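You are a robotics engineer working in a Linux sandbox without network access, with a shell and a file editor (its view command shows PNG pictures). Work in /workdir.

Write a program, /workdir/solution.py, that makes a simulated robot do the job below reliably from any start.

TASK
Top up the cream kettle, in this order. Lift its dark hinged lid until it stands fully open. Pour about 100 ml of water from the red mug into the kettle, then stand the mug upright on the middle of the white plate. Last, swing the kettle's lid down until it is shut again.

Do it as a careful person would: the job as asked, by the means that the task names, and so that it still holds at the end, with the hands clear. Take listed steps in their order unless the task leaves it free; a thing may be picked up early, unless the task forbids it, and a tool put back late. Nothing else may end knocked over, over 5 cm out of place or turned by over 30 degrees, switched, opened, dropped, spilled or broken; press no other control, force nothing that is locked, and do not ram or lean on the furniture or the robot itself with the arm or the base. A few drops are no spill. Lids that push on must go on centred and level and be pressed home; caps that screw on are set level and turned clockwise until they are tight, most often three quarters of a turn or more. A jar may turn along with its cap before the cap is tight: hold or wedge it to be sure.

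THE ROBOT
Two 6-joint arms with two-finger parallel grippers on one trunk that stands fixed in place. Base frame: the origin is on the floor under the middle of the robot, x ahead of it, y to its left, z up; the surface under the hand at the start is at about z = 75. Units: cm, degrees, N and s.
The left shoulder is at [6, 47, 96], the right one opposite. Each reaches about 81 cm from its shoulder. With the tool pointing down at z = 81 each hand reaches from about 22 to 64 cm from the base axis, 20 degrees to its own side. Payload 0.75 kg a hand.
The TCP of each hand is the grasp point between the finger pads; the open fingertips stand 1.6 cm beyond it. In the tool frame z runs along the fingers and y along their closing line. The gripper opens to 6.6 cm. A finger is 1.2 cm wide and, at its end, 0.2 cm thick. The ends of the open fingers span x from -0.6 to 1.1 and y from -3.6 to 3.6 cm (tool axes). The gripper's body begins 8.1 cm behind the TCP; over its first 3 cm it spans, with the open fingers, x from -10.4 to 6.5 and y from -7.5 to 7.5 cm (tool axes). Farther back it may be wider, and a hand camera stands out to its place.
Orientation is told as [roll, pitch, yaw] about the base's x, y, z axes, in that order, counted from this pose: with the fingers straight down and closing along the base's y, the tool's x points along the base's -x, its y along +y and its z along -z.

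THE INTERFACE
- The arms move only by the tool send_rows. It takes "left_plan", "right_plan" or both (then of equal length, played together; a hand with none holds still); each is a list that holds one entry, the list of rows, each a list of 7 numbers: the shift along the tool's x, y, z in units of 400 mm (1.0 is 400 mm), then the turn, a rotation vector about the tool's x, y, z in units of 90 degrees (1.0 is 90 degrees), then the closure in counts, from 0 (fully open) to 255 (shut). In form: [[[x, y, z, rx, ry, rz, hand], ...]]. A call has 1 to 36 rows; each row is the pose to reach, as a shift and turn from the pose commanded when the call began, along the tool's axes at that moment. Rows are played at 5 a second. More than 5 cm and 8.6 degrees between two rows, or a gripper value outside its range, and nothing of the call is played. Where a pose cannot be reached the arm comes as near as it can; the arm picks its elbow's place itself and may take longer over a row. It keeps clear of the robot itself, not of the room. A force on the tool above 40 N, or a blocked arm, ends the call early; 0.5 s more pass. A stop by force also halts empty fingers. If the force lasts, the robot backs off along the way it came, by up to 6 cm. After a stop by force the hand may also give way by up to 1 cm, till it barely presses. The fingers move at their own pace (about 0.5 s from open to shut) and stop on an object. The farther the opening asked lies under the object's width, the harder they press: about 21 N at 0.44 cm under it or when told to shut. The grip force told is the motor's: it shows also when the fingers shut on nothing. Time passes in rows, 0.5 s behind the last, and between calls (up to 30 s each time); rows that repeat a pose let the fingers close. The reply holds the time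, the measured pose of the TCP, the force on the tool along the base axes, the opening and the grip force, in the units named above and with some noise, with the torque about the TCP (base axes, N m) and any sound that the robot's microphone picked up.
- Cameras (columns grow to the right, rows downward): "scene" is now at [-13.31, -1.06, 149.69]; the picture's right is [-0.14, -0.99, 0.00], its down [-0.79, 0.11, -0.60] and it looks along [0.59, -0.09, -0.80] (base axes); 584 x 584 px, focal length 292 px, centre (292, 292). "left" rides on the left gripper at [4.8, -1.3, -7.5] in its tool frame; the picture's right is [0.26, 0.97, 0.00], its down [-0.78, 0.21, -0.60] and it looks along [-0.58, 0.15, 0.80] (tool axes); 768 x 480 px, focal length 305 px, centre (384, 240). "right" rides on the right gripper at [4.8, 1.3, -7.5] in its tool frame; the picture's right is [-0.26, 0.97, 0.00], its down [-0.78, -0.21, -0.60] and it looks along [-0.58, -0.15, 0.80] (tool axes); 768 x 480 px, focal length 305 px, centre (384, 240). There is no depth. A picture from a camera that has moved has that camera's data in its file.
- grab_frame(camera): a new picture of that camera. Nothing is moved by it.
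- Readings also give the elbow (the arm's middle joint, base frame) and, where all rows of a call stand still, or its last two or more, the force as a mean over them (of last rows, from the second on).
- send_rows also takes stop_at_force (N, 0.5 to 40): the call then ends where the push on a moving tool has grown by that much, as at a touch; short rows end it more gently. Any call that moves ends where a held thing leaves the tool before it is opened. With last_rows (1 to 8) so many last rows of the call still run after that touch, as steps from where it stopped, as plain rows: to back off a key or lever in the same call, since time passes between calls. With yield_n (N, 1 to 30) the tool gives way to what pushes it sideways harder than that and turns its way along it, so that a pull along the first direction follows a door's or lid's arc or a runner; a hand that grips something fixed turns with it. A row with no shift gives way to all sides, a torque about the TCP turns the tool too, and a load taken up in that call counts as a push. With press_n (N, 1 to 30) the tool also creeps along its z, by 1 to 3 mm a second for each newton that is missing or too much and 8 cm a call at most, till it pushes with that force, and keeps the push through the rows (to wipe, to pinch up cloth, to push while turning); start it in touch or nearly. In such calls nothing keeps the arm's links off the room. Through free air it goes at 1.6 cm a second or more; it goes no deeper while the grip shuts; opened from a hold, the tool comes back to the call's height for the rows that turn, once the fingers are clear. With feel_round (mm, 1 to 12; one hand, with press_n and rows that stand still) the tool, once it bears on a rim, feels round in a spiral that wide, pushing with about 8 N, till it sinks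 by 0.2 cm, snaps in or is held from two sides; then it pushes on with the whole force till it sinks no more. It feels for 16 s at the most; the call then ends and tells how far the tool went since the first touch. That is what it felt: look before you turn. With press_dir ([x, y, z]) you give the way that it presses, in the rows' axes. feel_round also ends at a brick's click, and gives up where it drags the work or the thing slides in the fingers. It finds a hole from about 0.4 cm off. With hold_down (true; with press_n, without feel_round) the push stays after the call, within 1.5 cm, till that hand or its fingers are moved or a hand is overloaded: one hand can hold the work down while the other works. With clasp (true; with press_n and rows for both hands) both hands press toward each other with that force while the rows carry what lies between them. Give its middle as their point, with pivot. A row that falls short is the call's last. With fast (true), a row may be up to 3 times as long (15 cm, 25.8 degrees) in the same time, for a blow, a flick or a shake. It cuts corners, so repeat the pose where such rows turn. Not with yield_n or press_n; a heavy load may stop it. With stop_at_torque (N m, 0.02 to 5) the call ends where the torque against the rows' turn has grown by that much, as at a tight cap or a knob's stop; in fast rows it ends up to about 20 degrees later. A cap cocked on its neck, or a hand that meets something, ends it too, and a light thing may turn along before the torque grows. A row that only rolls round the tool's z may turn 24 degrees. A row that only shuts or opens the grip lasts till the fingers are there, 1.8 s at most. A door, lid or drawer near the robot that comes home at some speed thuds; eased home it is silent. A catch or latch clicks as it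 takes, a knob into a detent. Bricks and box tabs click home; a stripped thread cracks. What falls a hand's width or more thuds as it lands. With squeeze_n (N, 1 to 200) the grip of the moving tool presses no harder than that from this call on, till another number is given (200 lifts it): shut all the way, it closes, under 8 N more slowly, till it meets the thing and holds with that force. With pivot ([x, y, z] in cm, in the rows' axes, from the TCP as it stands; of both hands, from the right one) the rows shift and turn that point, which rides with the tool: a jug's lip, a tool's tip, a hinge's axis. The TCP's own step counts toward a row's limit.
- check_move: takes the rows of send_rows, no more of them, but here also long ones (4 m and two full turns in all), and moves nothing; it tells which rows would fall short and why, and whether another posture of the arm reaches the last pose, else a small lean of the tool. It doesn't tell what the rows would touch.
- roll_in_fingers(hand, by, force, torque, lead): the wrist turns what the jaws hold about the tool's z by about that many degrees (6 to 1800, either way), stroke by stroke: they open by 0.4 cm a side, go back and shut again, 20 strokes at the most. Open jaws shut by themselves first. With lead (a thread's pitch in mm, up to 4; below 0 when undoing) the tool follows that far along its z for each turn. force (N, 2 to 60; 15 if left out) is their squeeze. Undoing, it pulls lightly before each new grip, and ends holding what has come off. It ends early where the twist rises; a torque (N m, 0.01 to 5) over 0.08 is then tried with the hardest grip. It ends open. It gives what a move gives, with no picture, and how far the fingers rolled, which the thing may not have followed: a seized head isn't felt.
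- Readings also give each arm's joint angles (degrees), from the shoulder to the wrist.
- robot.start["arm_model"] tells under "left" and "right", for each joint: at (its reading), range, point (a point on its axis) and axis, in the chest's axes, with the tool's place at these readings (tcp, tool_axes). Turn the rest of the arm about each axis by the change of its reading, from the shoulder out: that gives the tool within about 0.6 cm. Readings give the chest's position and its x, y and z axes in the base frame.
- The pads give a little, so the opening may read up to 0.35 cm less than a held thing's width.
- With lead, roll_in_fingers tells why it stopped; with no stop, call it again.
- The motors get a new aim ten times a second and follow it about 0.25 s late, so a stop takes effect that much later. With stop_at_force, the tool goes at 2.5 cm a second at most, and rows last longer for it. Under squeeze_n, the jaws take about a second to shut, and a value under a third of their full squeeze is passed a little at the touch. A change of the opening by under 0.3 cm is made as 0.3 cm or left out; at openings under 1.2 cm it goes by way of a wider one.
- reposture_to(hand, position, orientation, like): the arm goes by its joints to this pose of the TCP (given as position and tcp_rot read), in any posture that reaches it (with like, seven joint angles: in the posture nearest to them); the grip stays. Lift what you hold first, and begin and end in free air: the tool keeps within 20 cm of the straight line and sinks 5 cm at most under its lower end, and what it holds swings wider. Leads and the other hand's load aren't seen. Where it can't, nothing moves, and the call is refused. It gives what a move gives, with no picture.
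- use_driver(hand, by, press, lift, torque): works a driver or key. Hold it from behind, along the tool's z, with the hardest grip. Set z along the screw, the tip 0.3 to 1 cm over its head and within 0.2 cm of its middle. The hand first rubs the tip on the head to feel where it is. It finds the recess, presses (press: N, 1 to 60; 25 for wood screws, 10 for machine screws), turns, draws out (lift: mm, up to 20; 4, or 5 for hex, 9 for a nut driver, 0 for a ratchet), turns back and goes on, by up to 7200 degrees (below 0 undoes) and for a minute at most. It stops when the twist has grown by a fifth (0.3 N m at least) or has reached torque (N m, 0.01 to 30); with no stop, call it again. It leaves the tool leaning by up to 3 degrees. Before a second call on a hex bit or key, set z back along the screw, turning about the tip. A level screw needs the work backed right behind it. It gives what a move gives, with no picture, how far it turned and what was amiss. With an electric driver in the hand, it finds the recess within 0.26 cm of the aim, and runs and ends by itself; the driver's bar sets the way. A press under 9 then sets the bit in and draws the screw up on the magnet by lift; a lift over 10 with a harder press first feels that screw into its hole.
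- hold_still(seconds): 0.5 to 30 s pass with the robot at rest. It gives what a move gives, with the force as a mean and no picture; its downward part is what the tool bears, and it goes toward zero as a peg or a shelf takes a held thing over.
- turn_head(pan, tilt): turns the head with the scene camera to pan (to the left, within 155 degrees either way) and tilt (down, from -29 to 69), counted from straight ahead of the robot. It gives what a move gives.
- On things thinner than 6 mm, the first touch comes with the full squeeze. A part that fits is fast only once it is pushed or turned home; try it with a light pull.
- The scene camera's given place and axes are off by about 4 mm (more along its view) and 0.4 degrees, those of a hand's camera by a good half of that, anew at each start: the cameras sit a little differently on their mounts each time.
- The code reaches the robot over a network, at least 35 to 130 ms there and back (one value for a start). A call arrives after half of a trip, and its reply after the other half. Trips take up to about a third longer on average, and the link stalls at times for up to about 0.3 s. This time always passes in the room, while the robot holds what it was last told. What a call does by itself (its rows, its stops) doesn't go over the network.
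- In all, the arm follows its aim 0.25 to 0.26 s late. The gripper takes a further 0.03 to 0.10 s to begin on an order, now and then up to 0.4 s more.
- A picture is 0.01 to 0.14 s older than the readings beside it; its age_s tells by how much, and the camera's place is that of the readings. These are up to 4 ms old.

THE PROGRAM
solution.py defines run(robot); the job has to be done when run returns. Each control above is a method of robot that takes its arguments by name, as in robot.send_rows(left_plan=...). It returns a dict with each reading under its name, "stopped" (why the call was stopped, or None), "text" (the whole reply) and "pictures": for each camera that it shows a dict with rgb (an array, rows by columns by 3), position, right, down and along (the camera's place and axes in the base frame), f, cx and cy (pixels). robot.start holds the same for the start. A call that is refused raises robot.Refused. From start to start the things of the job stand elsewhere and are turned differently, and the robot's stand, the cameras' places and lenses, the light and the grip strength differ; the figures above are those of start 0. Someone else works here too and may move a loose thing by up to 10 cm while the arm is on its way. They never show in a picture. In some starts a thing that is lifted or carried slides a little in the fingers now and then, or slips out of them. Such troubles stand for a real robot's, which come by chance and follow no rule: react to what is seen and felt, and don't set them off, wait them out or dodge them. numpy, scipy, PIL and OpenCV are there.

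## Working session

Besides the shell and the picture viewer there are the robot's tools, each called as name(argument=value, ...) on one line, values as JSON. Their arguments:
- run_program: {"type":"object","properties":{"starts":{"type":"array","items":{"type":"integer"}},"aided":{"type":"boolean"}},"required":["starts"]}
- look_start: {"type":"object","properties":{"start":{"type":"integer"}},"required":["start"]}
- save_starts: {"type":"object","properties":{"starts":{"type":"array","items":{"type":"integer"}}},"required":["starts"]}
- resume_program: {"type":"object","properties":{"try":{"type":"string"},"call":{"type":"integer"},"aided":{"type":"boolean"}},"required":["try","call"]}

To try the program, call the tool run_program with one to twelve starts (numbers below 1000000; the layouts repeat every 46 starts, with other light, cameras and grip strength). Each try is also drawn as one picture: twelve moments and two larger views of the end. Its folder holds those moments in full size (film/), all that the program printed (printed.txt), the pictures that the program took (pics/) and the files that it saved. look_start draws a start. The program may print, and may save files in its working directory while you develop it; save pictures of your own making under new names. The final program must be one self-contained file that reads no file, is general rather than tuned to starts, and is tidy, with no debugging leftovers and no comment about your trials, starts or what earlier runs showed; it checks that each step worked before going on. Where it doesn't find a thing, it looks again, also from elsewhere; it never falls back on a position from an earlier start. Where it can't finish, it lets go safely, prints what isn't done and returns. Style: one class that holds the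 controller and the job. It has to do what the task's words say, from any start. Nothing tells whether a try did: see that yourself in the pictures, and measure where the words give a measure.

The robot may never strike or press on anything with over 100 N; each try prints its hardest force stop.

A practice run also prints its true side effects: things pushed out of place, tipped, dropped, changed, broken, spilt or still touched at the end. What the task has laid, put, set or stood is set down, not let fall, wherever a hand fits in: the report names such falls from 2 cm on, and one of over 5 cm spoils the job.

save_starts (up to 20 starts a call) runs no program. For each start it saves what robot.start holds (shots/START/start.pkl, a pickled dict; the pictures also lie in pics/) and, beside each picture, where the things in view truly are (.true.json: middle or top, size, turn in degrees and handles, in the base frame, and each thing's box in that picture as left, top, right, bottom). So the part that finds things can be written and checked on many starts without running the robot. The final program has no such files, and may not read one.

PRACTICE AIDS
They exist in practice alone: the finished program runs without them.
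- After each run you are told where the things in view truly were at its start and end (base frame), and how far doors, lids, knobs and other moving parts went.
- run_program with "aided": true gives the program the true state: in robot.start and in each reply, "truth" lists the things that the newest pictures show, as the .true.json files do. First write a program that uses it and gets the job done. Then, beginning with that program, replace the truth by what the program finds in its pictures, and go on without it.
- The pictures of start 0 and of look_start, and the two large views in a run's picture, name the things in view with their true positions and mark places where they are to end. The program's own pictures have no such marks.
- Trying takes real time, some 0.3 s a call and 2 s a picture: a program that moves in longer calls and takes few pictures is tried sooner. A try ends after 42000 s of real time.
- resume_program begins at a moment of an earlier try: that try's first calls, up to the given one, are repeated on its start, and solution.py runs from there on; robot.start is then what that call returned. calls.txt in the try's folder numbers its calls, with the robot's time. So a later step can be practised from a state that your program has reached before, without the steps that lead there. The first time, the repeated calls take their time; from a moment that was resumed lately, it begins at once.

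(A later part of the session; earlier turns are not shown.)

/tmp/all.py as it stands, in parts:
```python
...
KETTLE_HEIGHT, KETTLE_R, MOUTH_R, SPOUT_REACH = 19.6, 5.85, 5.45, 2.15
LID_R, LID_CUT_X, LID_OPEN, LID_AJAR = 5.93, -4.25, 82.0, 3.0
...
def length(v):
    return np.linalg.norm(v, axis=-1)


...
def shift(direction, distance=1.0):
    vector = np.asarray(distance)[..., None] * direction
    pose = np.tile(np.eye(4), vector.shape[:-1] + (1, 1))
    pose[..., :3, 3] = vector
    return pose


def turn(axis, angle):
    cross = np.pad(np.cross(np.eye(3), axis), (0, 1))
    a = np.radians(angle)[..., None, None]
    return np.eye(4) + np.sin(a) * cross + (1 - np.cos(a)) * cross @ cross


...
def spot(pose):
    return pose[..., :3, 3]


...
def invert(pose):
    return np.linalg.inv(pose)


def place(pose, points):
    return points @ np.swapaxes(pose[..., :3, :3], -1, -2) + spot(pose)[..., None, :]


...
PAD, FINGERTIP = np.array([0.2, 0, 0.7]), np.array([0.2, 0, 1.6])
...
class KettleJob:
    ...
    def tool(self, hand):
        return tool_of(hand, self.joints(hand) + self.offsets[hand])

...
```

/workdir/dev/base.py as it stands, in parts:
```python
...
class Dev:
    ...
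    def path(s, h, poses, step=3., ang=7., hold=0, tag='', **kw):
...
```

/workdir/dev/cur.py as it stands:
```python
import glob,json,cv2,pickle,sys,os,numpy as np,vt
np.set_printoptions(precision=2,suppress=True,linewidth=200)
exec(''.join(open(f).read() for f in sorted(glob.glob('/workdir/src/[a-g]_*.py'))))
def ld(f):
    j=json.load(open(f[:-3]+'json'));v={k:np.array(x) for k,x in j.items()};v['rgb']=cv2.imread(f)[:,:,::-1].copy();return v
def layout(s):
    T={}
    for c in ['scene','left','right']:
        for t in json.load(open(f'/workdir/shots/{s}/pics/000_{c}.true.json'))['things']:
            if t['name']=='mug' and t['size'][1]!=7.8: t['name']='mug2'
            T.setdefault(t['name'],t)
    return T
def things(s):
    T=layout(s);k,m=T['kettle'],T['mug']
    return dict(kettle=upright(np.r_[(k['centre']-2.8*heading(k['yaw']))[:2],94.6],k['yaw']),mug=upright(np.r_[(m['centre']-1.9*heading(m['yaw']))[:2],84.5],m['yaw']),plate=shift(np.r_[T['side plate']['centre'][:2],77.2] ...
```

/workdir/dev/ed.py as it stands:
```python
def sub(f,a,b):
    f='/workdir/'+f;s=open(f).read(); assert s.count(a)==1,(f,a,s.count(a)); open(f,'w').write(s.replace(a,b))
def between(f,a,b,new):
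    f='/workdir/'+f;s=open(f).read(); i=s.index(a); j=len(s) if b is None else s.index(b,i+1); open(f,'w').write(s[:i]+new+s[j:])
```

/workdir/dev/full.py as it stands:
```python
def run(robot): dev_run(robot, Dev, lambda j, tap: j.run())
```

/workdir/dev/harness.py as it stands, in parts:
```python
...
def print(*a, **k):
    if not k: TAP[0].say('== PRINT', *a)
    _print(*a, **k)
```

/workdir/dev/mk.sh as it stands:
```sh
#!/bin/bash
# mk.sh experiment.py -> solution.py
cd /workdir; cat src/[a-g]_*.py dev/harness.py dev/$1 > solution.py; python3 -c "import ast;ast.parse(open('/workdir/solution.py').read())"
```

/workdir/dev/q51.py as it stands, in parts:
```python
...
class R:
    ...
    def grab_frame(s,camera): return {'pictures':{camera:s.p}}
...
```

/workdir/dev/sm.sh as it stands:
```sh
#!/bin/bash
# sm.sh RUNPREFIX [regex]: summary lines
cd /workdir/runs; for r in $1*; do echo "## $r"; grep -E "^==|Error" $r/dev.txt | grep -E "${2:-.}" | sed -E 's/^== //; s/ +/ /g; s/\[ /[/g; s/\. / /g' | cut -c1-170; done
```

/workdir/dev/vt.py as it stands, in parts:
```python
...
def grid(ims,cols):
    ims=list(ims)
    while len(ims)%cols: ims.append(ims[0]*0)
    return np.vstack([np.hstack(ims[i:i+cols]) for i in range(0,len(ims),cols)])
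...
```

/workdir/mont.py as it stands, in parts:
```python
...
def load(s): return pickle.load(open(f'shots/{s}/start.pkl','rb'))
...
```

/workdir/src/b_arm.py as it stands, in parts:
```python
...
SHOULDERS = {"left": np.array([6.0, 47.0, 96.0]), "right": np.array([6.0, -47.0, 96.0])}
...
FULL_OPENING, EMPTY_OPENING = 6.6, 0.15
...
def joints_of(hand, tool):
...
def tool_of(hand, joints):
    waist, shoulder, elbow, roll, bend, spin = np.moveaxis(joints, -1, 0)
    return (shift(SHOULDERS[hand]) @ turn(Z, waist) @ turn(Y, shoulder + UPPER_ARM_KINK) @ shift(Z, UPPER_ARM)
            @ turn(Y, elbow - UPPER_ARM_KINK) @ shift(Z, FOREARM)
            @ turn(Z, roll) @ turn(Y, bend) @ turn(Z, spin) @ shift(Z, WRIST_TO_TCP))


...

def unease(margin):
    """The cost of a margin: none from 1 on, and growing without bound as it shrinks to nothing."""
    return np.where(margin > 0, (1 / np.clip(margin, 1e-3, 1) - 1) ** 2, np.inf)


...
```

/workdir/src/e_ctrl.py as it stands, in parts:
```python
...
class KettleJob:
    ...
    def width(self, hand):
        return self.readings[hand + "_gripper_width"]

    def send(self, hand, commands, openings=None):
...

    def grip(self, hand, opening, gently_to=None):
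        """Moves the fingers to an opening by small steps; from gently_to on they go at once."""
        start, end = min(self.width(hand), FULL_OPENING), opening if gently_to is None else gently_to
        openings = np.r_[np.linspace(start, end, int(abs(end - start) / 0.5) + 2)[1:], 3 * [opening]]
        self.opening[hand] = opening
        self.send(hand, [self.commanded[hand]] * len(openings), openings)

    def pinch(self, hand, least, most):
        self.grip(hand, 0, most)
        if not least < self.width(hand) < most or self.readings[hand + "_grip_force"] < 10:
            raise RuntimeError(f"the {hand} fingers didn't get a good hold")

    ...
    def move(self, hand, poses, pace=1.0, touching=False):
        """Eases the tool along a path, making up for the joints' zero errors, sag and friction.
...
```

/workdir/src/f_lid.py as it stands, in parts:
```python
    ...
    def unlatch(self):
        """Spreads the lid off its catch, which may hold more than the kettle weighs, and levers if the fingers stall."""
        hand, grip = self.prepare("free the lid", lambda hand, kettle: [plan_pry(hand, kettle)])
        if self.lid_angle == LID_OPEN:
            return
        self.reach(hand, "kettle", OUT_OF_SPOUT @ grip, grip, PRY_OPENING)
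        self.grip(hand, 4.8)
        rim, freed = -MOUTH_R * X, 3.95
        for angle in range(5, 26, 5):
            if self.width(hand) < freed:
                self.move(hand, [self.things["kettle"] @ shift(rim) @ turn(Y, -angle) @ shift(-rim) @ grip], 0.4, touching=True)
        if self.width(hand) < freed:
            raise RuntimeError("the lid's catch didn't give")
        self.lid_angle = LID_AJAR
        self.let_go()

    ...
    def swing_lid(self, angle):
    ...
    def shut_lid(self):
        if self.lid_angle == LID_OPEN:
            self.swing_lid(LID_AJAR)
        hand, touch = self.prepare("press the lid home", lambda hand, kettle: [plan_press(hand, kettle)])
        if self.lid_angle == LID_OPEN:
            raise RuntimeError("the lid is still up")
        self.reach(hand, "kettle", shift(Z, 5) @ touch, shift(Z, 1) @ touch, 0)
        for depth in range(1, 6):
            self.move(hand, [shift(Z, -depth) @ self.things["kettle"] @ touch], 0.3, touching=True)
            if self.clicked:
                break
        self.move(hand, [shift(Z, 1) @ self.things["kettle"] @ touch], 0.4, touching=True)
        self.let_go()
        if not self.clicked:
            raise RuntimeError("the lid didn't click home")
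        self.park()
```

```bash
cd /workdir/dev; ./sm.sh 054_start41 | cut -c1-110; grep -B2 "'stopped'" ../runs/054_start41/dev.txt | grep -E "^[0-9]" | sed -E 's/ M \[[^{]*/ /; s/the force on the tool passed its limit//; s/\(the readings.*one//' | head -16 | cut -c1-230
```

```text
## 054_start41
survey lid 0.0 kettle [26.2 39.2 94.6] -50 q0.55 mug [37 4 84.5] -86 q0.84 plate [52 -10.6 77.2] 0 q0.97
plan free the lid 1.9 left
CAL left [-0.71 -0.09 -0.03 -1.28 -0.25 -0.55] [-0.04 -0.18 0.03]
plan free the lid 1.2
PRINT trouble: the left arm was stopped: stopped in row 6 (left hand): the force on the tool passed its limit 
survey lid 0.0 kettle [26.3 39.2 94.6] -52 q0.58 mug [37 4 84.5] -86 q0.84 plate [52 -10.6 77.2] 0 q0.97
plan free the lid 1.5 left
plan free the lid 0.9
PRINT trouble: the left arm was stopped: stopped in row 6 (left hand): the force on the tool passed its limit 
survey lid 0.0 kettle [26.3 39.2 94.6] -50 q0.57 mug [37 4 84.5] -86 q0.84 plate [52 -10.6 77.2] 0 q0.97
plan free the lid 1.8 left
plan free the lid 1.1
plan swing the lid 3.8 left
plan swing the lid 2.6 [40 -10 -50.] swing_by_knob
plan pour 1.6 0 left
gauge 144 [4.8 4.8 4.84 4.7 ]
plan pour 1.9
hold -1.9 [-12.6 -1.1] w 0.5 tilt 0.6 sh 0.86 1 err [-0.7 -0.7 0.1]
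plan pour 1.9 [290 255 9.5 0 ]
hold -1.8 [-7.9 -1.3] w 0.45 tilt 29.4 sh 0.86 30 err [0 -0.6 0.2]
confirm kettle [0.03 0.03]
hold -1.9 [-8 -1.4] w 0.45 tilt 47.7 sh 0.88 48 err [0 -0.7 0.2]
hold -1.8 [-7.9 -0.8] w 0.45 tilt 76.6 sh 0.88 77 err [-0 -0.6 0.1]
hold -1.6 [-8 -0.4] w 0.4 tilt 0.4 sh 0.84 1 err [-0.7 -0.6 0.1]
gauge 37 [7.84 7.84 7.86 7.68]
PRINT poured about 107 ml
CAL right [-0.17 -0.88 0.11 3.26 0.42 0.25] [0.07 0.2 -0.12]
plan carry the mug 0.5
hold -0.4 [8.4 1.7] w 0.38 tilt 3.2 sh 0.99 3 err [-0.7 0.6 0.4]
confirm plate [0.11 0.11]
hold -0.2 [8 1.2] w 0.38 tilt 2.2 sh 0.97 1 err [-0.5 0.8 0.6]
survey lid 82.0 kettle [27 39.6 94.6] -58 q0.54 mug [52.2 -10.5 85.3] 162 q0.79 plate [52.1 -10.6 77.2] 0 q0.8
plan swing the lid 2.3 left
plan swing the lid 3.6 [40 -20 -50.] swing_by_knob
confirm kettle [0.02 0.02]
plan press the lid home 0.0 left
plan press the lid home 0.0
PRINT trouble: the left arm was stopped: stopped in row 5 (left hand): the force on the tool passed its limit 
survey lid 3.0 kettle [26.7 39.3 94.6] -52 q0.56 mug [52.3 -10 85.3] 162 q0.78 plate [52.1 -10.6 77.2] 0 q0.80
plan press the lid home 0.0 left
plan press the lid home 0.0
PRINT trouble: the left arm was stopped: stopped in row 5 (left hand): the force on the tool passed its limit 
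survey lid 3.0 kettle [26.7 39.3 94.6] -52 q0.56 mug [52.3 -10 85.3] 162 q0.78 plate [52.1 -10.6 77.2] 0 q0.80
plan press the lid home 0.0 left
plan press the lid home 0.0
PRINT trouble: the left arm was stopped: stopped in row 5 (left hand): the force on the tool passed its limit 
survey lid 3.0 kettle [26.7 39.4 94.6] -52 q0.57 mug [52.2 -10.5 85.3] 162 q0.80 plate [52.1 -10.6 77.2] 0 q0.
plan press the lid home 0.0 left
plan press the lid home 0.0
PRINT trouble: the left arm was stopped: stopped in row 5 (left hand): the force on the tool passed its limit 
survey lid 3.0 kettle [26.7 39.4 94.6] -52 q0.57 mug [52.1 -10.3 85.3] 162 q0.81 plate [52.1 -10.6 77.2] 0 q0.
plan press the lid home 0.0 left
plan press the lid home 0.0
PRINT trouble: the left arm was stopped: stopped in row 5 (left hand): the force on the tool passed its limit 
survey lid 3.0 kettle [26.7 39.4 94.6] -52 q0.58 mug [52.3 -10 85.3] -102 q0.72 plate [52.1 -10.6 77.2] 0 q0.8
plan press the lid home 0.0 left
plan press the lid home 0.0
PRINT trouble: the left arm was stopped: stopped in row 5 (left hand): the force on the tool passed its limit 
PRINT not done: shut the lid
30 reach>settle>move l t 79.4 [23.8 45.8 97.6] e [-0.5  0.6 -0.3] F [-7 -3  1] w 1.95 | lid -0.0 K [29.0,38.0,84.8] -50.0 0 
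31 reach>settle>move l t 80.8 [24.8 44.5 96. ] e [-0.2  0.3 -0.2] F [-1  1  7] w 1.95 | lid -0.0 K [29.0,38.0,84.8] -50.0 0 
32 open_lid>unlatch>grip l t 97.5 [25.  44.4 96.9] e [0.  0.2 0.7] F [-2  4  8] w 4.38 | lid 9.6 K [29.1,38.0,84.8] -51.0 0 {'stopped': 'stopped in row 6 (left hand):  at 40 N '}
43 reach>settle>move l t 123.3 [23.8 45.4 97.7] e [-0.3  0.5 -0.3] F [9 9 0] w 2.0 | lid 2.9 K [29.1,38.0,84.8] -51.0 0 
44 reach>settle>move l t 124.7 [24.7 44.3 96. ] e [-0.2  0.4 -0.4] F [-7  6 16] w 2.0 | lid 0.7 K [29.1,38.0,84.8] -51.0 0 {'heard': 'click'}
45 open_lid>unlatch>grip l t 142.7 [25.  44.3 96.7] e [0.1 0.5 0.4] F [2 3 5] w 3.65 | lid 6.6 K [29.2,38.0,84.8] -52.0 0 {'stopped': 'stopped in row 6 (left hand):  at 40 N '}
232 reach>settle>move l t 741.4 [27.6 44.5 97.9] e [-0.   0.7 -0.4] F [0 1 7] w 0.0 | lid 2.9 K [29.5,38.1,84.8] -51.0 0 
233 reach>settle>move l t 742.3 [27.6 44.7 98.1] e [-0.   0.8 -0.2] F [ 4 -2 -4] w 0.0 | lid 2.9 K [29.5,38.1,84.8] -51.0 0 
234 shut_lid>move l t 744.0 [27.6 44.8 97. ] e [-0.1  1.   0.7] F [-1  2  0] w 0.0 | lid -0.0 K [29.5,38.1,84.8] -51.0 0 {'stopped': 'stopped in row 5 (left hand):  at 56 N '}
247 reach>settle>move l t 771.4 [27.6 44.7 98. ] e [-0.1  0.7 -0.3] F [-1  0  6] w 0.0 | lid -0.0 K [29.5,38.1,84.8] -51.0 0 
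248 reach>settle>move l t 772.4 [27.7 44.7 98.2] e [-0.   0.7 -0.1] F [ 4  0 -6] w 0.0 | lid -0.0 K [29.5,38.1,84.8] -51.0 0 
249 shut_lid>move l t 774.2 [27.7 44.8 97. ] e [0.  0.7 0.7] F [0 0 1] w 0.0 | lid -0.0 K [29.5,38.1,84.8] -51.0 0 {'stopped': 'stopped in row 5 (left hand):  at 43 N '}
262 reach>settle>move l t 801.3 [27.8 44.7 98.1] e [ 0.2  0.7 -0.3] F [-1 -1  7] w 0.0 | lid -0.0 K [29.5,38.1,84.8] -51.0 0 
263 reach>settle>move l t 802.3 [27.7 44.8 98.2] e [ 0.   0.8 -0.2] F [13  0  1] w 0.0 | lid -0.0 K [29.5,38.1,84.8] -51.0 0 
264 shut_lid>move l t 804.1 [27.7 44.8 97. ] e [0.  0.8 0.6] F [-2  0  1] w 0.0 | lid -0.0 K [29.5,38.1,84.8] -51.0 0 {'stopped': 'stopped in row 5 (left hand):  at 48 N '}
277 reach>settle>move l t 832.1 [27.5 44.7 98.2] e [-0.2  0.7 -0.1] F [ 3  1 -9] w 0.0 | lid -0.0 K [29.5,38.1,84.8] -51.0 0 
```

```bash
cd /workdir/dev; cat > q70.py <<'E'
from cur import *
L=pickle.load(open('/workdir/runs/054_start41/log.pkl','rb'))
print([(i,r['heard']) for i,(t,r) in enumerate(L) if r.get('heard')])
print([l for l in L[234][1]['text'].split('\n') if not l.startswith(('left','right','chest','head'))])
for f in sorted(glob.glob('/workdir/runs/05[04]*/log.pkl')+glob.glob('/workdir/runs/043*/log.pkl')):
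    L=pickle.load(open(f,'rb'));o=[]
    for i,(t,r) in enumerate(L):
        if t.endswith('shut_lid>move'):
            h='left' if 'left_plan' in r['args'] else 'right';j=KettleJob(type('R',(),{'start':r}));j.offsets=r['job']['offsets'];K=r['job']['things']['kettle']
            a,b=(place(invert(K)@p,FINGERTIP[None])[0,2] for p in (r['job']['aimed'][h],j.tool(h)))
            if a<1.5: o.append('%.1f>%.1f %dN%s'%(a,b,r[h+'_force'][2],'*' if r.get('heard') else ''));d=length((spot(K)-SHOULDERS[h])[:2])
    print(f[14:26],round(d),o[:3])
E
python3 q70.py; python3 kl.py 054_start41 | cut -c1-140 | head -12
```

```text
[(44, 'click'), (57, 'click'), (234, 'click')]
['time_s: 744.0', 'heard: click', 'stops so far: 3, the hardest at 56 N', 'stopped in row 5 (left hand): the force on the tool passed its limit at 56 N (the readings are from after the stop); the commanded pose is now the measured one']
043_start102 61 ['-0.0>1.5 14N', '-1.0>1.2 16N*']
043_start107 49 ['0.0>0.4 12N*']
043_start113 67 ['0.0>1.4 14N', '-1.0>1.0 16N*']
043_start73/ 48 ['0.0>0.7 17N*']
043_start74/ 50 ['0.0>0.7 19N*']
043_start76/ 54 ['0.0>1.0 17N*']
043_start78/ 42 ['-0.0>0.8 23N*']
043_start79/ 53 ['0.0>0.8 24N*']
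050_start103 49 ['0.0>0.7 20N*']
050_start120 50 ['0.0>0.6 16N*']
050_start125 53 ['0.0>0.8 21N*']
050_start92/ 48 ['0.0>0.9 20N*']
050_start95/ 58 ['-0.0>1.0 14N*']
050_start99/ 56 ['0.0>1.1 19N*']
054_start36/ 55 ['-0.0>1.1 8N*']
054_start37/ 52 ['-0.0>0.8 16N*']
054_start41/ 23 ['-0.0>0.8 0N*', '-0.0>0.7 1N', '-0.0>0.7 0N']
054_start45/ 55 ['-0.0>1.0 10N*']
## 054_start41
32 open_lid>unlatch>grip l lid 9.6 K [ 27.3  40.2 -51. ] 0 bel [-0.3 -0.2  0.1] -1 pad [-2.4  0.6 -2.2] w 4.38 F [-2  4  8]  STOP
45 open_lid>unlatch>grip l lid 6.6 K [ 27.5  40.2 -52. ] 0 bel [-0.4 -0.5  0.1] 2 pad [-2.5  0.9 -2. ] w 3.65 F [2 3 5]  STOP
59 open_lid>unlatch>grip l lid 9.6 K [ 27.6  40.1 -52. ] 0 bel [-0.3 -0.4  0. ] 1 pad [-2.5  0.6 -2.5] w 3.95 F [-6  8 22]  
74 ing_by_knob>pinch>grip l lid 2.6 K [ 27.5  40.2 -53. ] 0 bel [-0.2 -0.3  0. ] 0 pad [ 0. -0. -0.] w 2.3 F [-1 -5  0]  
76 lid>swing_by_knob>move l lid 82.0 K [ 27.6  40.1 -53. ] 1 bel [-0.3 -0.2  0. ] 0 pad [ 0.1 -0.1  0.5] w 2.33 F [-10  11   4]  
214 ing_by_knob>pinch>grip l lid 79.3 K [ 27.7  40.2 -52. ] 1 bel [-0.5 -0.1  0.2] 1 pad [ 0.1 -0.1  0.3] w 2.27 F [ 0 -5 -4]  
216 lid>swing_by_knob>move l lid 2.8 K [ 27.5  40.4 -51. ] 2 bel [-0.4 -0.3  0.2] 0 pad [-0.1 -0.2 -0.1] w 2.33 F [14 -8  4]  
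234 shut_lid>move l lid -0.0 K [ 27.7  40.3 -51. ] 0 bel [-0.3 -0.2  0. ] -1 pad [-1.6  2.5 -0.9] w 0.0 F [-1  2  0] click STOP
249 shut_lid>move l lid -0.0 K [ 27.7  40.3 -51. ] 0 bel [-0.2 -0.   0.1] 0 pad [-1.4  2.4 -1. ] w 0.0 F [0 0 1]  STOP
264 shut_lid>move l lid -0.0 K [ 27.7  40.3 -51. ] 0 bel [-0.2 -0.1  0.2] 0 pad [-1.5  2.5 -1. ] w 0.0 F [-2  0  1]  STOP
279 shut_lid>move l lid -0.0 K [ 27.7  40.3 -51. ] 0 bel [-0.2 -0.1  0.2] 0 pad [-1.2  2.5 -1. ] w 0.05 F [-4  0 23]  STOP
```

```bash
cd /workdir/dev; cat > _e.py <<'E'
from ed import *
sub('src/b_arm.py','''def unease(margin):''','''def softness(hand, pose):
    """1 where an arm reaches well out and so gives way to a push, and less the nearer it works to its shoulder."""
    return np.clip(length((spot(pose) - SHOULDERS[hand])[:2]) / 48, 0.5, 1) ** 2


def unease(margin):''')
between('src/e_ctrl.py','    def grip(self','    def pinch','''    def grip(self, hand, opening, gently_to=None, rise=0.0):
        """Moves the fingers to an opening by small steps, while the hand may rise; from gently_to on they go at once."""
        start, end = min(self.width(hand), FULL_OPENING), opening if gently_to is None else gently_to
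        shares = np.linspace(0, 1, int(abs(end - start) / 0.5) + 2)[1:]
        tools = shift(Z, rise * np.r_[shares, 1, 1, 1]) @ tool_of(hand, self.commanded[hand])
        self.opening[hand], self.aimed[hand] = opening, shift(Z, rise) @ self.aimed[hand]
        self.send(hand, joints_of(hand, tools), np.r_[start + shares * (end - start), 3 * [opening]])

''')
sub('src/f_lid.py','''        self.grip(hand, 4.8)
        rim, freed = -MOUTH_R * X, 3.95
        for angle in range(5, 26, 5):
            if self.width(hand) < freed:
                self.move(hand, [self.things["kettle"] @ shift(rim) @ turn(Y, -angle) @ shift(-rim) @ grip], 0.4, touching=True)
''','''        kettle, rim, freed = self.things["kettle"], -MOUTH_R * X, 3.95
        rise = 1 - softness(hand, kettle)
        self.grip(hand, 4.8, rise=rise)
        for angle in range(5, 26, 5):
            if self.width(hand) < freed:
                self.move(hand, [kettle @ shift(rim + rise * Z) @ turn(Y, -angle) @ shift(-rim) @ grip], 0.4, touching=True)
''')
sub('src/f_lid.py','''            self.swing_lid(LID_AJAR)
''','''            self.swing_lid(LID_AJAR)
        elif self.clicked:
            return
''')
sub('src/f_lid.py','''        for depth in range(1, 6):
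            self.move(hand, [shift(Z, -depth) @ self.things["kettle"] @ touch], 0.3, touching=True)
            if self.clicked:
                break
        self.move(hand, [shift(Z, 1) @ self.things["kettle"] @ touch], 0.4, touching=True)
''','''        on_lid = self.things["kettle"] @ touch
        for depth in np.arange(1, 6) * softness(hand, on_lid):
            self.move(hand, [shift(Z, -depth) @ on_lid], 0.3, touching=True)
            if self.clicked:
                break
        self.move(hand, [shift(Z, 1) @ on_lid], 0.4, touching=True)
''')
E
python3 _e.py; ./mk.sh full.py
```

```text
(no output)
```

run_program(starts=[41,87,133,179], aided=true)

```text
start 41: the program ran to its end; ended at 617 s after 209 calls; force stops 0; side effects: none; picture: runs/055_start41/film.png
truly, at the start (base frame, cm): kettle lid middle [27.3, 40.2, 94.9], turned to -0.0 degrees (shut 0.0, open 82.0); mug middle [37.9, 2.9, 79.7], turned -85.0 degrees; kettle middle [29.0, 38.0, 84.8], turned -50.0 degrees; side plate middle [53.0, -10.1, 76.1], turned 46.0 degrees; salt drum lid middle [39.6, 68.6, 92.8], turned -20.0 degrees; mug middle [44.3, 53.2, 79.8], turned 25.0 degrees; salt drum middle [39.6, 68.6, 84.0], turned -20.0 degrees; lid middle [25.2, 70.8, 85.3], turned -29.0 degrees; kettle switch middle [23.1, 30.0, 77.2], turned to -0.0 degrees (shut 0.0, open 14.0); chocolate-smeared mug middle [59.2, 60.4, 79.8], turned 6.0 degrees; choc spread jar middle [25.2, 70.8, 80.5], turned -29.0 degrees
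truly, at the end (base frame, cm): kettle lid middle [27.6, 40.4, 94.9], turned to -0.0 degrees (shut 0.0, open 82.0); mug middle [54.1, -11.6, 80.2], turned -77.0 degrees; kettle middle [29.4, 38.2, 84.8], turned -49.0 degrees; side plate middle [53.0, -10.1, 76.1], turned 46.0 degrees; salt drum lid middle [39.6, 68.6, 92.8], turned -20.0 degrees; lid middle [25.2, 70.8, 85.3], turned -29.0 degrees; salt drum middle [39.6, 68.6, 84.0], turned -20.0 degrees; mug middle [44.3, 53.2, 79.8], turned 25.0 degrees; choc spread jar middle [25.2, 70.8, 80.5], turned -29.0 degrees; chocolate-smeared mug middle [59.2, 60.4, 79.8], turned 6.0 degrees
truly, parts that move: kettle lid turns from 0 (shut) to 82 (open) degrees: -0 at the start, -0 to 82 on the way, -0 at the end; kettle switch turns from 0 (shut) to 14 (open) degrees: -0 at the start, -0 to -0 on the way, 0 at the end; kitchen scale tare button slides from 0 (shut) to 2 (open) mm: -0 at the start, -0 to -0 on the way, -0 at the end
poured about 109 ml
done

start 87: the program ran to its end; ended at 598 s after 198 calls; force stops 0; side effects: none; picture: runs/055_start87/film.png
truly, at the start (base frame, cm): kettle lid middle [27.3, 40.2, 94.9], turned to -0.0 degrees (shut 0.0, open 82.0); mug middle [37.9, 2.9, 79.7], turned -85.0 degrees; kettle middle [29.0, 38.0, 84.8], turned -50.0 degrees; side plate middle [53.0, -10.1, 76.1], turned 46.0 degrees; kettle switch middle [23.1, 30.0, 77.2], turned to -0.0 degrees (shut 0.0, open 14.0); salt drum lid middle [39.6, 68.6, 92.8], turned -20.0 degrees; mug middle [44.3, 53.2, 79.8], turned 25.0 degrees
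truly, at the end (base frame, cm): kettle lid middle [27.3, 40.2, 94.9], turned to -0.0 degrees (shut 0.0, open 82.0); mug middle [53.4, -11.8, 80.2], turned -84.0 degrees; kettle middle [29.0, 38.0, 84.8], turned -51.0 degrees; side plate middle [53.0, -10.1, 76.1], turned 46.0 degrees; salt drum lid middle [39.6, 68.6, 92.8], turned -20.0 degrees; lid middle [25.2, 70.8, 85.3], turned -29.0 degrees; salt drum middle [39.6, 68.6, 84.0], turned -20.0 degrees; mug middle [44.3, 53.2, 79.8], turned 25.0 degrees; choc spread jar middle [25.2, 70.8, 80.5], turned -29.0 degrees; chocolate-smeared mug middle [59.2, 60.4, 79.8], turned 6.0 degrees
truly, parts that move: kettle lid turns from 0 (shut) to 82 (open) degrees: -0 at the start, -0 to 82 on the way, -0 at the end; kettle switch turns from 0 (shut) to 14 (open) degrees: -0 at the start, -0 to -0 on the way, 0 at the end; kitchen scale tare button slides from 0 (shut) to 2 (open) mm: -0 at the start, -0 to -0 on the way, -0 at the end
poured about 101 ml
done

start 133: the program ran to its end; ended at 634 s after 206 calls; force stops 0; side effects: none; picture: runs/055_start133/film.png
truly, at the start (base frame, cm): kettle lid middle [27.3, 40.2, 94.9], turned to -0.0 degrees (shut 0.0, open 82.0); mug middle [37.9, 2.9, 79.7], turned -85.0 degrees; kettle middle [29.0, 38.0, 84.8], turned -50.0 degrees; side plate middle [53.0, -10.1, 76.1], turned 46.0 degrees; salt drum lid middle [39.6, 68.6, 92.8], turned -20.0 degrees; lid middle [25.2, 70.8, 85.3], turned -29.0 degrees; mug middle [44.3, 53.2, 79.8], turned 25.0 degrees; salt drum middle [39.6, 68.6, 84.0], turned -20.0 degrees; kettle switch middle [23.1, 30.0, 77.2], turned to -0.0 degrees (shut 0.0, open 14.0)
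truly, at the end (base frame, cm): kettle lid middle [27.5, 40.3, 94.9], turned to -0.0 degrees (shut 0.0, open 82.0); mug middle [53.0, -11.6, 80.2], turned -101.0 degrees; kettle middle [29.3, 38.1, 84.8], turned -50.0 degrees; side plate middle [53.0, -10.1, 76.1], turned 46.0 degrees; salt drum lid middle [39.6, 68.6, 92.8], turned -20.0 degrees; lid middle [25.2, 70.8, 85.3], turned -29.0 degrees; salt drum middle [39.6, 68.6, 84.0], turned -20.0 degrees; mug middle [44.3, 53.2, 79.8], turned 25.0 degrees; choc spread jar middle [25.2, 70.8, 80.5], turned -29.0 degrees; chocolate-smeared mug middle [59.2, 60.4, 79.8], turned 6.0 degrees
truly, parts that move: kettle lid turns from 0 (shut) to 82 (open) degrees: -0 at the start, -0 to 82 on the way, -0 at the end; kettle switch turns from 0 (shut) to 14 (open) degrees: -0 at the start, -0 to -0 on the way, 0 at the end; kitchen scale tare button slides from 0 (shut) to 2 (open) mm: -0 at the start, -0 to -0 on the way, -0 at the end
poured about 111 ml
done

start 179: the program ran to its end; ended at 603 s after 205 calls; force stops 0; side effects: none; picture: runs/055_start179/film.png
truly, at the start (base frame, cm): kettle lid middle [27.3, 40.2, 94.9], turned to -0.0 degrees (shut 0.0, open 82.0); mug middle [37.9, 2.9, 79.7], turned -85.0 degrees; kettle middle [29.0, 38.0, 84.8], turned -50.0 degrees; side plate middle [53.0, -10.1, 76.1], turned 46.0 degrees; kettle switch middle [23.1, 30.0, 77.2], turned to -0.0 degrees (shut 0.0, open 14.0)
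truly, at the end (base frame, cm): kettle lid middle [27.3, 40.0, 94.9], turned to -0.0 degrees (shut 0.0, open 82.0); mug middle [53.4, -11.9, 80.2], turned -90.0 degrees; kettle middle [29.1, 37.8, 84.8], turned -50.0 degrees; side plate middle [53.0, -10.1, 76.1], turned 46.0 degrees; salt drum lid middle [39.6, 68.6, 92.8], turned -20.0 degrees; lid middle [25.2, 70.8, 85.3], turned -29.0 degrees; salt drum middle [39.6, 68.6, 84.0], turned -20.0 degrees; mug middle [44.3, 53.2, 79.8], turned 25.0 degrees; choc spread jar middle [25.2, 70.8, 80.5], turned -29.0 degrees; chocolate-smeared mug middle [59.2, 60.4, 79.8], turned 6.0 degrees
truly, parts that move: kettle lid turns from 0 (shut) to 82 (open) degrees: -0 at the start, -0 to 81.9 on the way, -0 at the end; kettle switch turns from 0 (shut) to 14 (open) degrees: -0 at the start, -0 to -0 on the way, 0 at the end; kitchen scale tare button slides from 0 (shut) to 2 (open) mm: -0 at the start, -0 to -0 on the way, -0 at the end
poured about 107 ml
done
```

```bash
cd /workdir/dev; cat > q71.py <<'E'
from cur import *
for s in (36,45):
    F=sorted(glob.glob(f'/workdir/runs/051_start{s}/pics/*.png'));T=things(s);o=[]
    for f in F[3:]:
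        n=os.path.basename(f);j=json.load(open(f[:-3]+'json'))
        o.append(n[:3]+('S' if 'scene' in n else n[4]+'%d'%j['position'][2]))
    print(s,' '.join(o))
E
python3 q71.py
```

```text
36 006S 007l122 010l111 012l108 015l111 020l109 026l109 030l112 031l112 038l112 042l106 054l105 059l112 064l110 081S 082l122 086l113 092l106 093S 103l105 107l109 112l110 129S 130l122 133l113 139l106 151l105 154l112 158l110 173S 174l122 177l113 183l106 184S 196l105 199l112 203l111 215l102 219l113 220l113 226l117 227l117 231l99 234l100 238l99 242l100 247l97 256l91 264l111 265S 267l111 271l110 278l94 284l97 286l100 288l101 294l101 296l100 297r122 306r99 308r101 312r101 315r101 318r100 321r101 322r101 324r95 325r95 327r100 329r97 337r91 340S 341r94 347S 348l122 351l113 355S 364l111 371l118 372l118 375l112 378l111
45 007S 008l122 011l108 014l108 018l109 025l108 029l111 033l108 034l108 040l109 044l106 055l105 062l109 066l110 088S 089l122 094l117 101l106 108l107 113l109 116l111 129l102 133l113 134r122 143r99 147r100 149r102 151r99 155r102 158r99 159r99 161r102 164r97 169r92 172S 173r94 178l122 183l113 184l113 190l100 192l99 195l99 200l99 206l96 214l91 218l111 220l111 221S 223l111 227l111 233l92 238l96 242l103 245l100 249l100 253l100 254r122 261r96 262r96 264r100 266r98 272r91 275S 276r94 284S 285l122 289l117 292S 302l111 309l113 310l113 313l110 316l111
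```

```bash
cd /workdir; awk '/grab_frame/{n++} n==13{printf "%s:%s ", $1,$2}' runs/051_start36/calls.txt; echo;  awk '/grab_frame/{n++} n==21{printf "%s:%s ", $1,$2}' runs/051_start36/calls.txt; echo; awk '/grab_frame/{n++} n==28{printf "%s:%s ", $1,$2}' runs/051_start36/calls.txt; echo; awk '/grab_frame/{n++} n==13{printf "%s:%s ", $1,$2}' runs/051_start45/calls.txt; echo; cd dev; cat > q72.py <<'E'
from cur import *
for f in sorted(glob.glob('/workdir/runs/05[045]*/log.pkl')+glob.glob('/workdir/runs/04[13]*/log.pkl')) if len(sys.argv)<2 else sorted(glob.glob(f'/workdir/runs/{sys.argv[1]}*/log.pkl')):
    L=pickle.load(open(f,'rb'));o=[]
    for i,(t,r) in enumerate(L):
        if 'swing_by_knob' in t and 'let_go' not in t and 'reach' not in t:
            h='left' if 'left_plan' in r['args'] else 'right'
            o.append(('| ' if 'pinch' in t else '')+'%.2f/%.0f%s'%(r[h+'_gripper_width'],r[h+'_grip_force'],'!' if r['stopped'] else ''))
    print(f[14:17],f[23:26],*o)
E
python3 q72.py
```

```text
44:107.5 45:114.4 46:121.2 
82:226.4 83:231.8 84:236.2 85:240.6 
123:354.1 124:360.5 125:367.7 
46:127.5 47:130.3 48:133.9 
041 51/ | 2.21/33 2.24/11 2.22/11 | 2.11/33 2.14/8 2.13/7
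041 58/ | 2.16/32 2.18/8 2.16/7 2.16/6 | 2.11/32 2.14/7 2.14/7 2.14/7
041 61/ | 2.29/20 2.33/9 2.33/10 2.33/10 | 2.22/21 2.26/7 2.22/6 2.18/5
041 63/ | 2.11/33 2.14/11 2.14/9 2.11/10 | 2.08/33 2.11/10 2.11/10 2.11/11
041 64/ | 2.28/30 2.32/11 2.17/6 | 2.13/30 2.17/7 2.13/6
041 65/ | 2.26/33 2.31/15 2.31/15 2.30/15 | 2.26/33 2.31/14 2.31/15 2.31/16
041 69/ | 2.13/31 2.16/7 2.16/6 2.16/6 | 2.27/31 2.32/14 2.32/15 2.32/14
041 72/ | 2.22/34 2.27/14 2.27/14 2.20/10 | 2.13/32 2.18/11 2.11/9 2.11/9
043 102 | 2.23/33 2.28/11 1.92/0! | 2.26/33 2.30/14 2.16/0! | 2.16/33 2.21/8 2.14/6 | 2.11/33 2.16/8 2.16/8
043 107 | 2.26/28 2.30/10 2.33/10 2.23/8 | 2.28/28 2.33/10 2.33/9 2.30/10
043 113 | 2.18/23 2.24/6 2.15/4 | 2.16/23 2.18/5 2.20/6
043 73/
043 74/
043 76/ | 2.10/33 2.13/8 2.13/7 2.13/7 | 2.13/33 2.16/8 2.16/8 2.13/7
043 78/ | 2.29/21 2.32/9 2.32/9 2.32/9 | 2.09/21 2.12/5 2.12/5 2.12/5
043 79/
050 103
050 120
050 125
050 92/ | 2.27/33 2.31/15 2.31/14 2.31/14 | 2.27/33 2.31/14 2.31/14 2.31/14
050 95/ | 2.11/33 2.15/7 2.13/7 2.15/7 | 2.28/33 2.31/14 2.33/14 2.31/14
050 99/ | 2.09/27 2.13/7 2.13/6 2.13/7 | 2.05/27 2.13/7 2.13/8
054 36/ | 2.14/33 2.18/7 2.14/6 2.14/7 | 2.11/33 2.14/8 2.14/8 2.11/7
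054 37/ | 2.13/23 2.16/5 2.14/4 2.13/4 | 2.30/23 2.32/10 2.32/10 2.32/10
054 41/ | 2.30/28 2.33/12 2.33/12 | 2.27/28 2.33/10 2.33/9
054 45/ | 2.11/33 2.15/11 2.15/10 2.15/11 | 2.26/33 2.29/18 2.29/18 2.29/18
055 133 | 2.27/27 2.32/10 2.34/10 | 2.29/27 2.32/11 2.32/12
055 179 | 2.30/21 2.33/9 2.33/10 | 2.30/21 2.33/9 2.30/10
055 41/ | 2.25/28 2.33/10 2.33/10 | 2.27/28 2.33/12 2.33/12
055 87/ | 2.27/21 2.30/11 2.32/12 | 2.22/20 2.26/9 2.22/8
```

```bash
cd /workdir; for k in 14 22 29; do awk -v k=$k '/grab_frame/{n++} n==k{printf "%s:%.1f ", $1,$2-t} {t=$2}' runs/051_start36/calls.txt; echo; done;  awk '/grab_frame/{n++} n==14{printf "%s:%.1f ", $1,$2-t} {t=$2}' runs/051_start45/calls.txt; echo; cat > solution.py <<'E'
import pickle
def run(robot):
    r=robot.start
    out=[r]+[robot.grab_frame(camera=c) for c in ('left','scene')]
    pickle.dump(out,open('peek.pkl','wb'))
    print({k:v for k,v in r.items() if k.startswith('left') and 'elbow' not in k})
E
```

```text
47:0.1 48:2.2 49:1.6 50:2.4 51:1.4 52:5.0 53:3.3 54:2.7 55:1.8 56:3.7 57:5.2 58:5.2 59:2.0 
86:0.0 87:2.3 88:1.0 89:1.5 90:1.0 91:2.4 92:1.4 93:5.0 94:3.4 95:2.6 96:1.8 97:3.1 98:2.4 99:5.4 100:5.4 
126:0.1 127:2.1 128:1.0 129:1.6 130:2.4 131:1.4 132:5.0 133:2.1 134:2.6 135:1.8 136:5.0 137:4.8 138:4.8 
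49:0.1 50:2.4 51:1.0 52:1.6 53:1.2 54:1.0 55:2.3 56:1.4 57:5.6 58:3.3 59:2.4 60:1.9 61:3.0 62:2.1 63:5.2 64:5.3 65:2.1 
```

resume_program(try="051_start36", call=52, aided=true)

```text
start 36: the program ran to its end; ended at 134 s after 2 calls; force stops 0; side effects: kettle lid is still touched; picture: runs/056_start36/film.png
truly, at the start (base frame, cm): kettle lid middle [53.2, 20.1, 94.9], turned to -0.0 degrees (shut 0.0, open 82.0); mug middle [30.4, -4.2, 79.7], turned 131.0 degrees; kettle middle [50.5, 21.0, 84.8], turned 162.0 degrees; side plate middle [32.1, -27.6, 76.1], turned 94.0 degrees
truly, at the end (base frame, cm): kettle lid middle [50.1, 20.6, 95.7], turned to 0.2 degrees (shut 0.0, open 82.0); mug middle [30.4, -4.2, 79.7], turned 131.0 degrees; kettle middle [49.1, 21.2, 85.3], turned 159.0 degrees; side plate middle [32.1, -27.6, 76.1], turned 94.0 degrees; choc spread jar middle [57.0, 42.0, 80.5], turned -80.0 degrees; mug middle [73.9, 16.3, 79.8], turned -20.0 degrees; salt drum lid middle [81.4, 30.5, 92.8], turned -65.0 degrees; salt drum middle [81.4, 30.5, 84.0], turned -65.0 degrees; chocolate-smeared mug middle [89.5, 10.8, 79.8], turned -39.0 degrees; steel mixing bowl middle [77.6, -8.5, 80.2], turned -90.0 degrees
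truly, parts that move: kettle lid turns from 0 (shut) to 82 (open) degrees: -0 at the start, -0 to 0.2 on the way, 0.2 at the end; kettle switch turns from 0 (shut) to 14 (open) degrees: -0 at the start, -0 to -0 on the way, -0 at the end
{'left_position': [51.46, 21.54, 98.95], 'left_tcp_rot': [35.1, 51.0, -143.7], 'left_force': [18.2, -15.4, -13.9], 'left_moment': [0.1, 0.06, 0.42], 'left_gripper_width': 2.24, 'left_grip_force': 9.6, 'left_joint angles': [39.9, 10.2, 0.0, 110.3, -80.3, 29.2, -57.0], "left joints allow a turn about the tool's z of": [120.0, -230.0]}
```

resume_program(try="051_start36", call=53, aided=true)

```text
start 36: the program ran to its end; ended at 138 s after 2 calls; force stops 0; side effects: none; picture: runs/057_start36/film.png
truly, at the start (base frame, cm): kettle lid middle [53.2, 20.1, 94.9], turned to -0.0 degrees (shut 0.0, open 82.0); mug middle [30.4, -4.2, 79.7], turned 131.0 degrees; kettle middle [50.5, 21.0, 84.8], turned 162.0 degrees; side plate middle [32.1, -27.6, 76.1], turned 94.0 degrees
truly, at the end (base frame, cm): kettle lid middle [53.1, 19.6, 94.9], turned to -0.0 degrees (shut 0.0, open 82.0); mug middle [30.4, -4.2, 79.7], turned 131.0 degrees; kettle middle [50.6, 20.7, 84.8], turned 158.0 degrees; side plate middle [32.1, -27.6, 76.1], turned 94.0 degrees; kettle switch middle [52.0, 30.6, 77.2], turned to 0.0 degrees (shut 0.0, open 14.0); lid middle [57.0, 42.0, 85.3], turned -80.0 degrees; choc spread jar middle [57.0, 42.0, 80.5], turned -80.0 degrees; mug middle [73.9, 16.3, 79.8], turned -20.0 degrees; salt drum lid middle [81.4, 30.5, 92.8], turned -65.0 degrees; salt drum middle [81.4, 30.5, 84.0], turned -65.0 degrees
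truly, parts that move: kettle lid turns from 0 (shut) to 82 (open) degrees: -0 at the start, -0 to 0.2 on the way, -0 at the end; kettle switch turns from 0 (shut) to 14 (open) degrees: 0 at the start, 0 to 0 on the way, 0 at the end
{'left_position': [49.24, 22.24, 101.61], 'left_tcp_rot': [75.0, 59.7, -111.3], 'left_force': [2.2, -2.4, 2.7], 'left_moment': [0.0, 0.17, -0.02], 'left_gripper_width': 1.95, 'left_grip_force': 0.0, 'left_joint angles': [42.8, 8.6, 0.0, 124.6, -129.5, 46.8, -5.1], "left joints allow a turn about the tool's z of": [170.0, -180.0]}
```

```bash
cd /workdir; for k in 11 19 26 33; do awk -v k=$k '/grab_frame/{n++} n==k||n==k-1{printf "%s:%.1f ", $1,$2-t} {t=$2}' runs/051_start36/calls.txt; echo; done; cd dev; cat q41.py; python3 -c "
from cur import *
vt.out(vt.grid([cv2.resize(ld(f'/workdir/runs/051_start36/pics/{n}_left.png')['rgb'],(448,280)) for n in ('042','092','139')],3))"
```

```text
28:0.1 29:7.0 30:2.0 31:0.0 32:2.3 33:0.9 34:1.5 35:1.0 36:1.0 37:1.1 38:2.6 39:2.9 40:1.6 
69:0.1 70:0.7 71:1.4 72:1.4 73:1.0 74:1.0 75:1.0 76:14.0 77:2.7 78:1.6 
105:0.1 106:8.8 107:4.6 108:4.7 109:1.6 110:0.0 111:2.1 112:1.4 113:1.0 114:0.9 115:1.0 116:21.8 117:1.6 118:3.1 119:1.6 
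143:0.0 144:7.1 145:4.8 146:4.8 147:2.0 148:0.1 
# pry: believed hand error before / after the spread in the kettle frame, and the lid
from hv import *
import pickle
np.set_printoptions(precision=1,suppress=True,linewidth=230)
for f in sorted(sum((glob.glob(f'/workdir/runs/{p}*/log.pkl') for p in sys.argv[1:]),[])):
    L=pickle.load(open(f,'rb'));T={}
    for n,(t,x) in enumerate(L):
        for y in x.get('truth') or []: T[y['name']]=y
        x['T']=dict(T)
    for n,(t,x) in enumerate(L):
        if not t.endswith('unlatch>grip'): continue
        h=[h for h in SHOULDERS if h+'_plan' in x['args']][0];J=x['job'];K=J['things']['kettle'];g=invert(K)@J['aimed'][h]
        sw,sd,ln=combinations(range(-40,41,5),(-1,1),range(-70,71,5));G=pry_grip(sw,sd,ln);i=np.abs(G[:,:3,:3]-g[:3,:3]).sum((1,2)).argmin()
        e=[spot(invert(K)@tool_of(h,joints_of(h,toolof({'last':y},h))+J['offsets'][h]))-spot(g) for y in(L[n-1][1],x)]
        KT=true_kettle(L[n-1][1]['T']);m=n+1
        while 'let_go' not in L[m][0] and m<len(L)-1: m+=1
        print(f.split('/')[-2],h[0],'sw %d sd %d ln %d'%(sw[i],sd[i],ln[i]),'before',e[0],'after',e[1],'Kerr',spot(invert(KT)@K),'%.0f'%wrap(yaw_of(K)-yaw_of(KT)),'w',x[h+'_gripper_width'],'lid',x['T']['kettle lid']['now'],L[m][1]['T']['kettle lid']['now'],'lev',m-n-1)
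```

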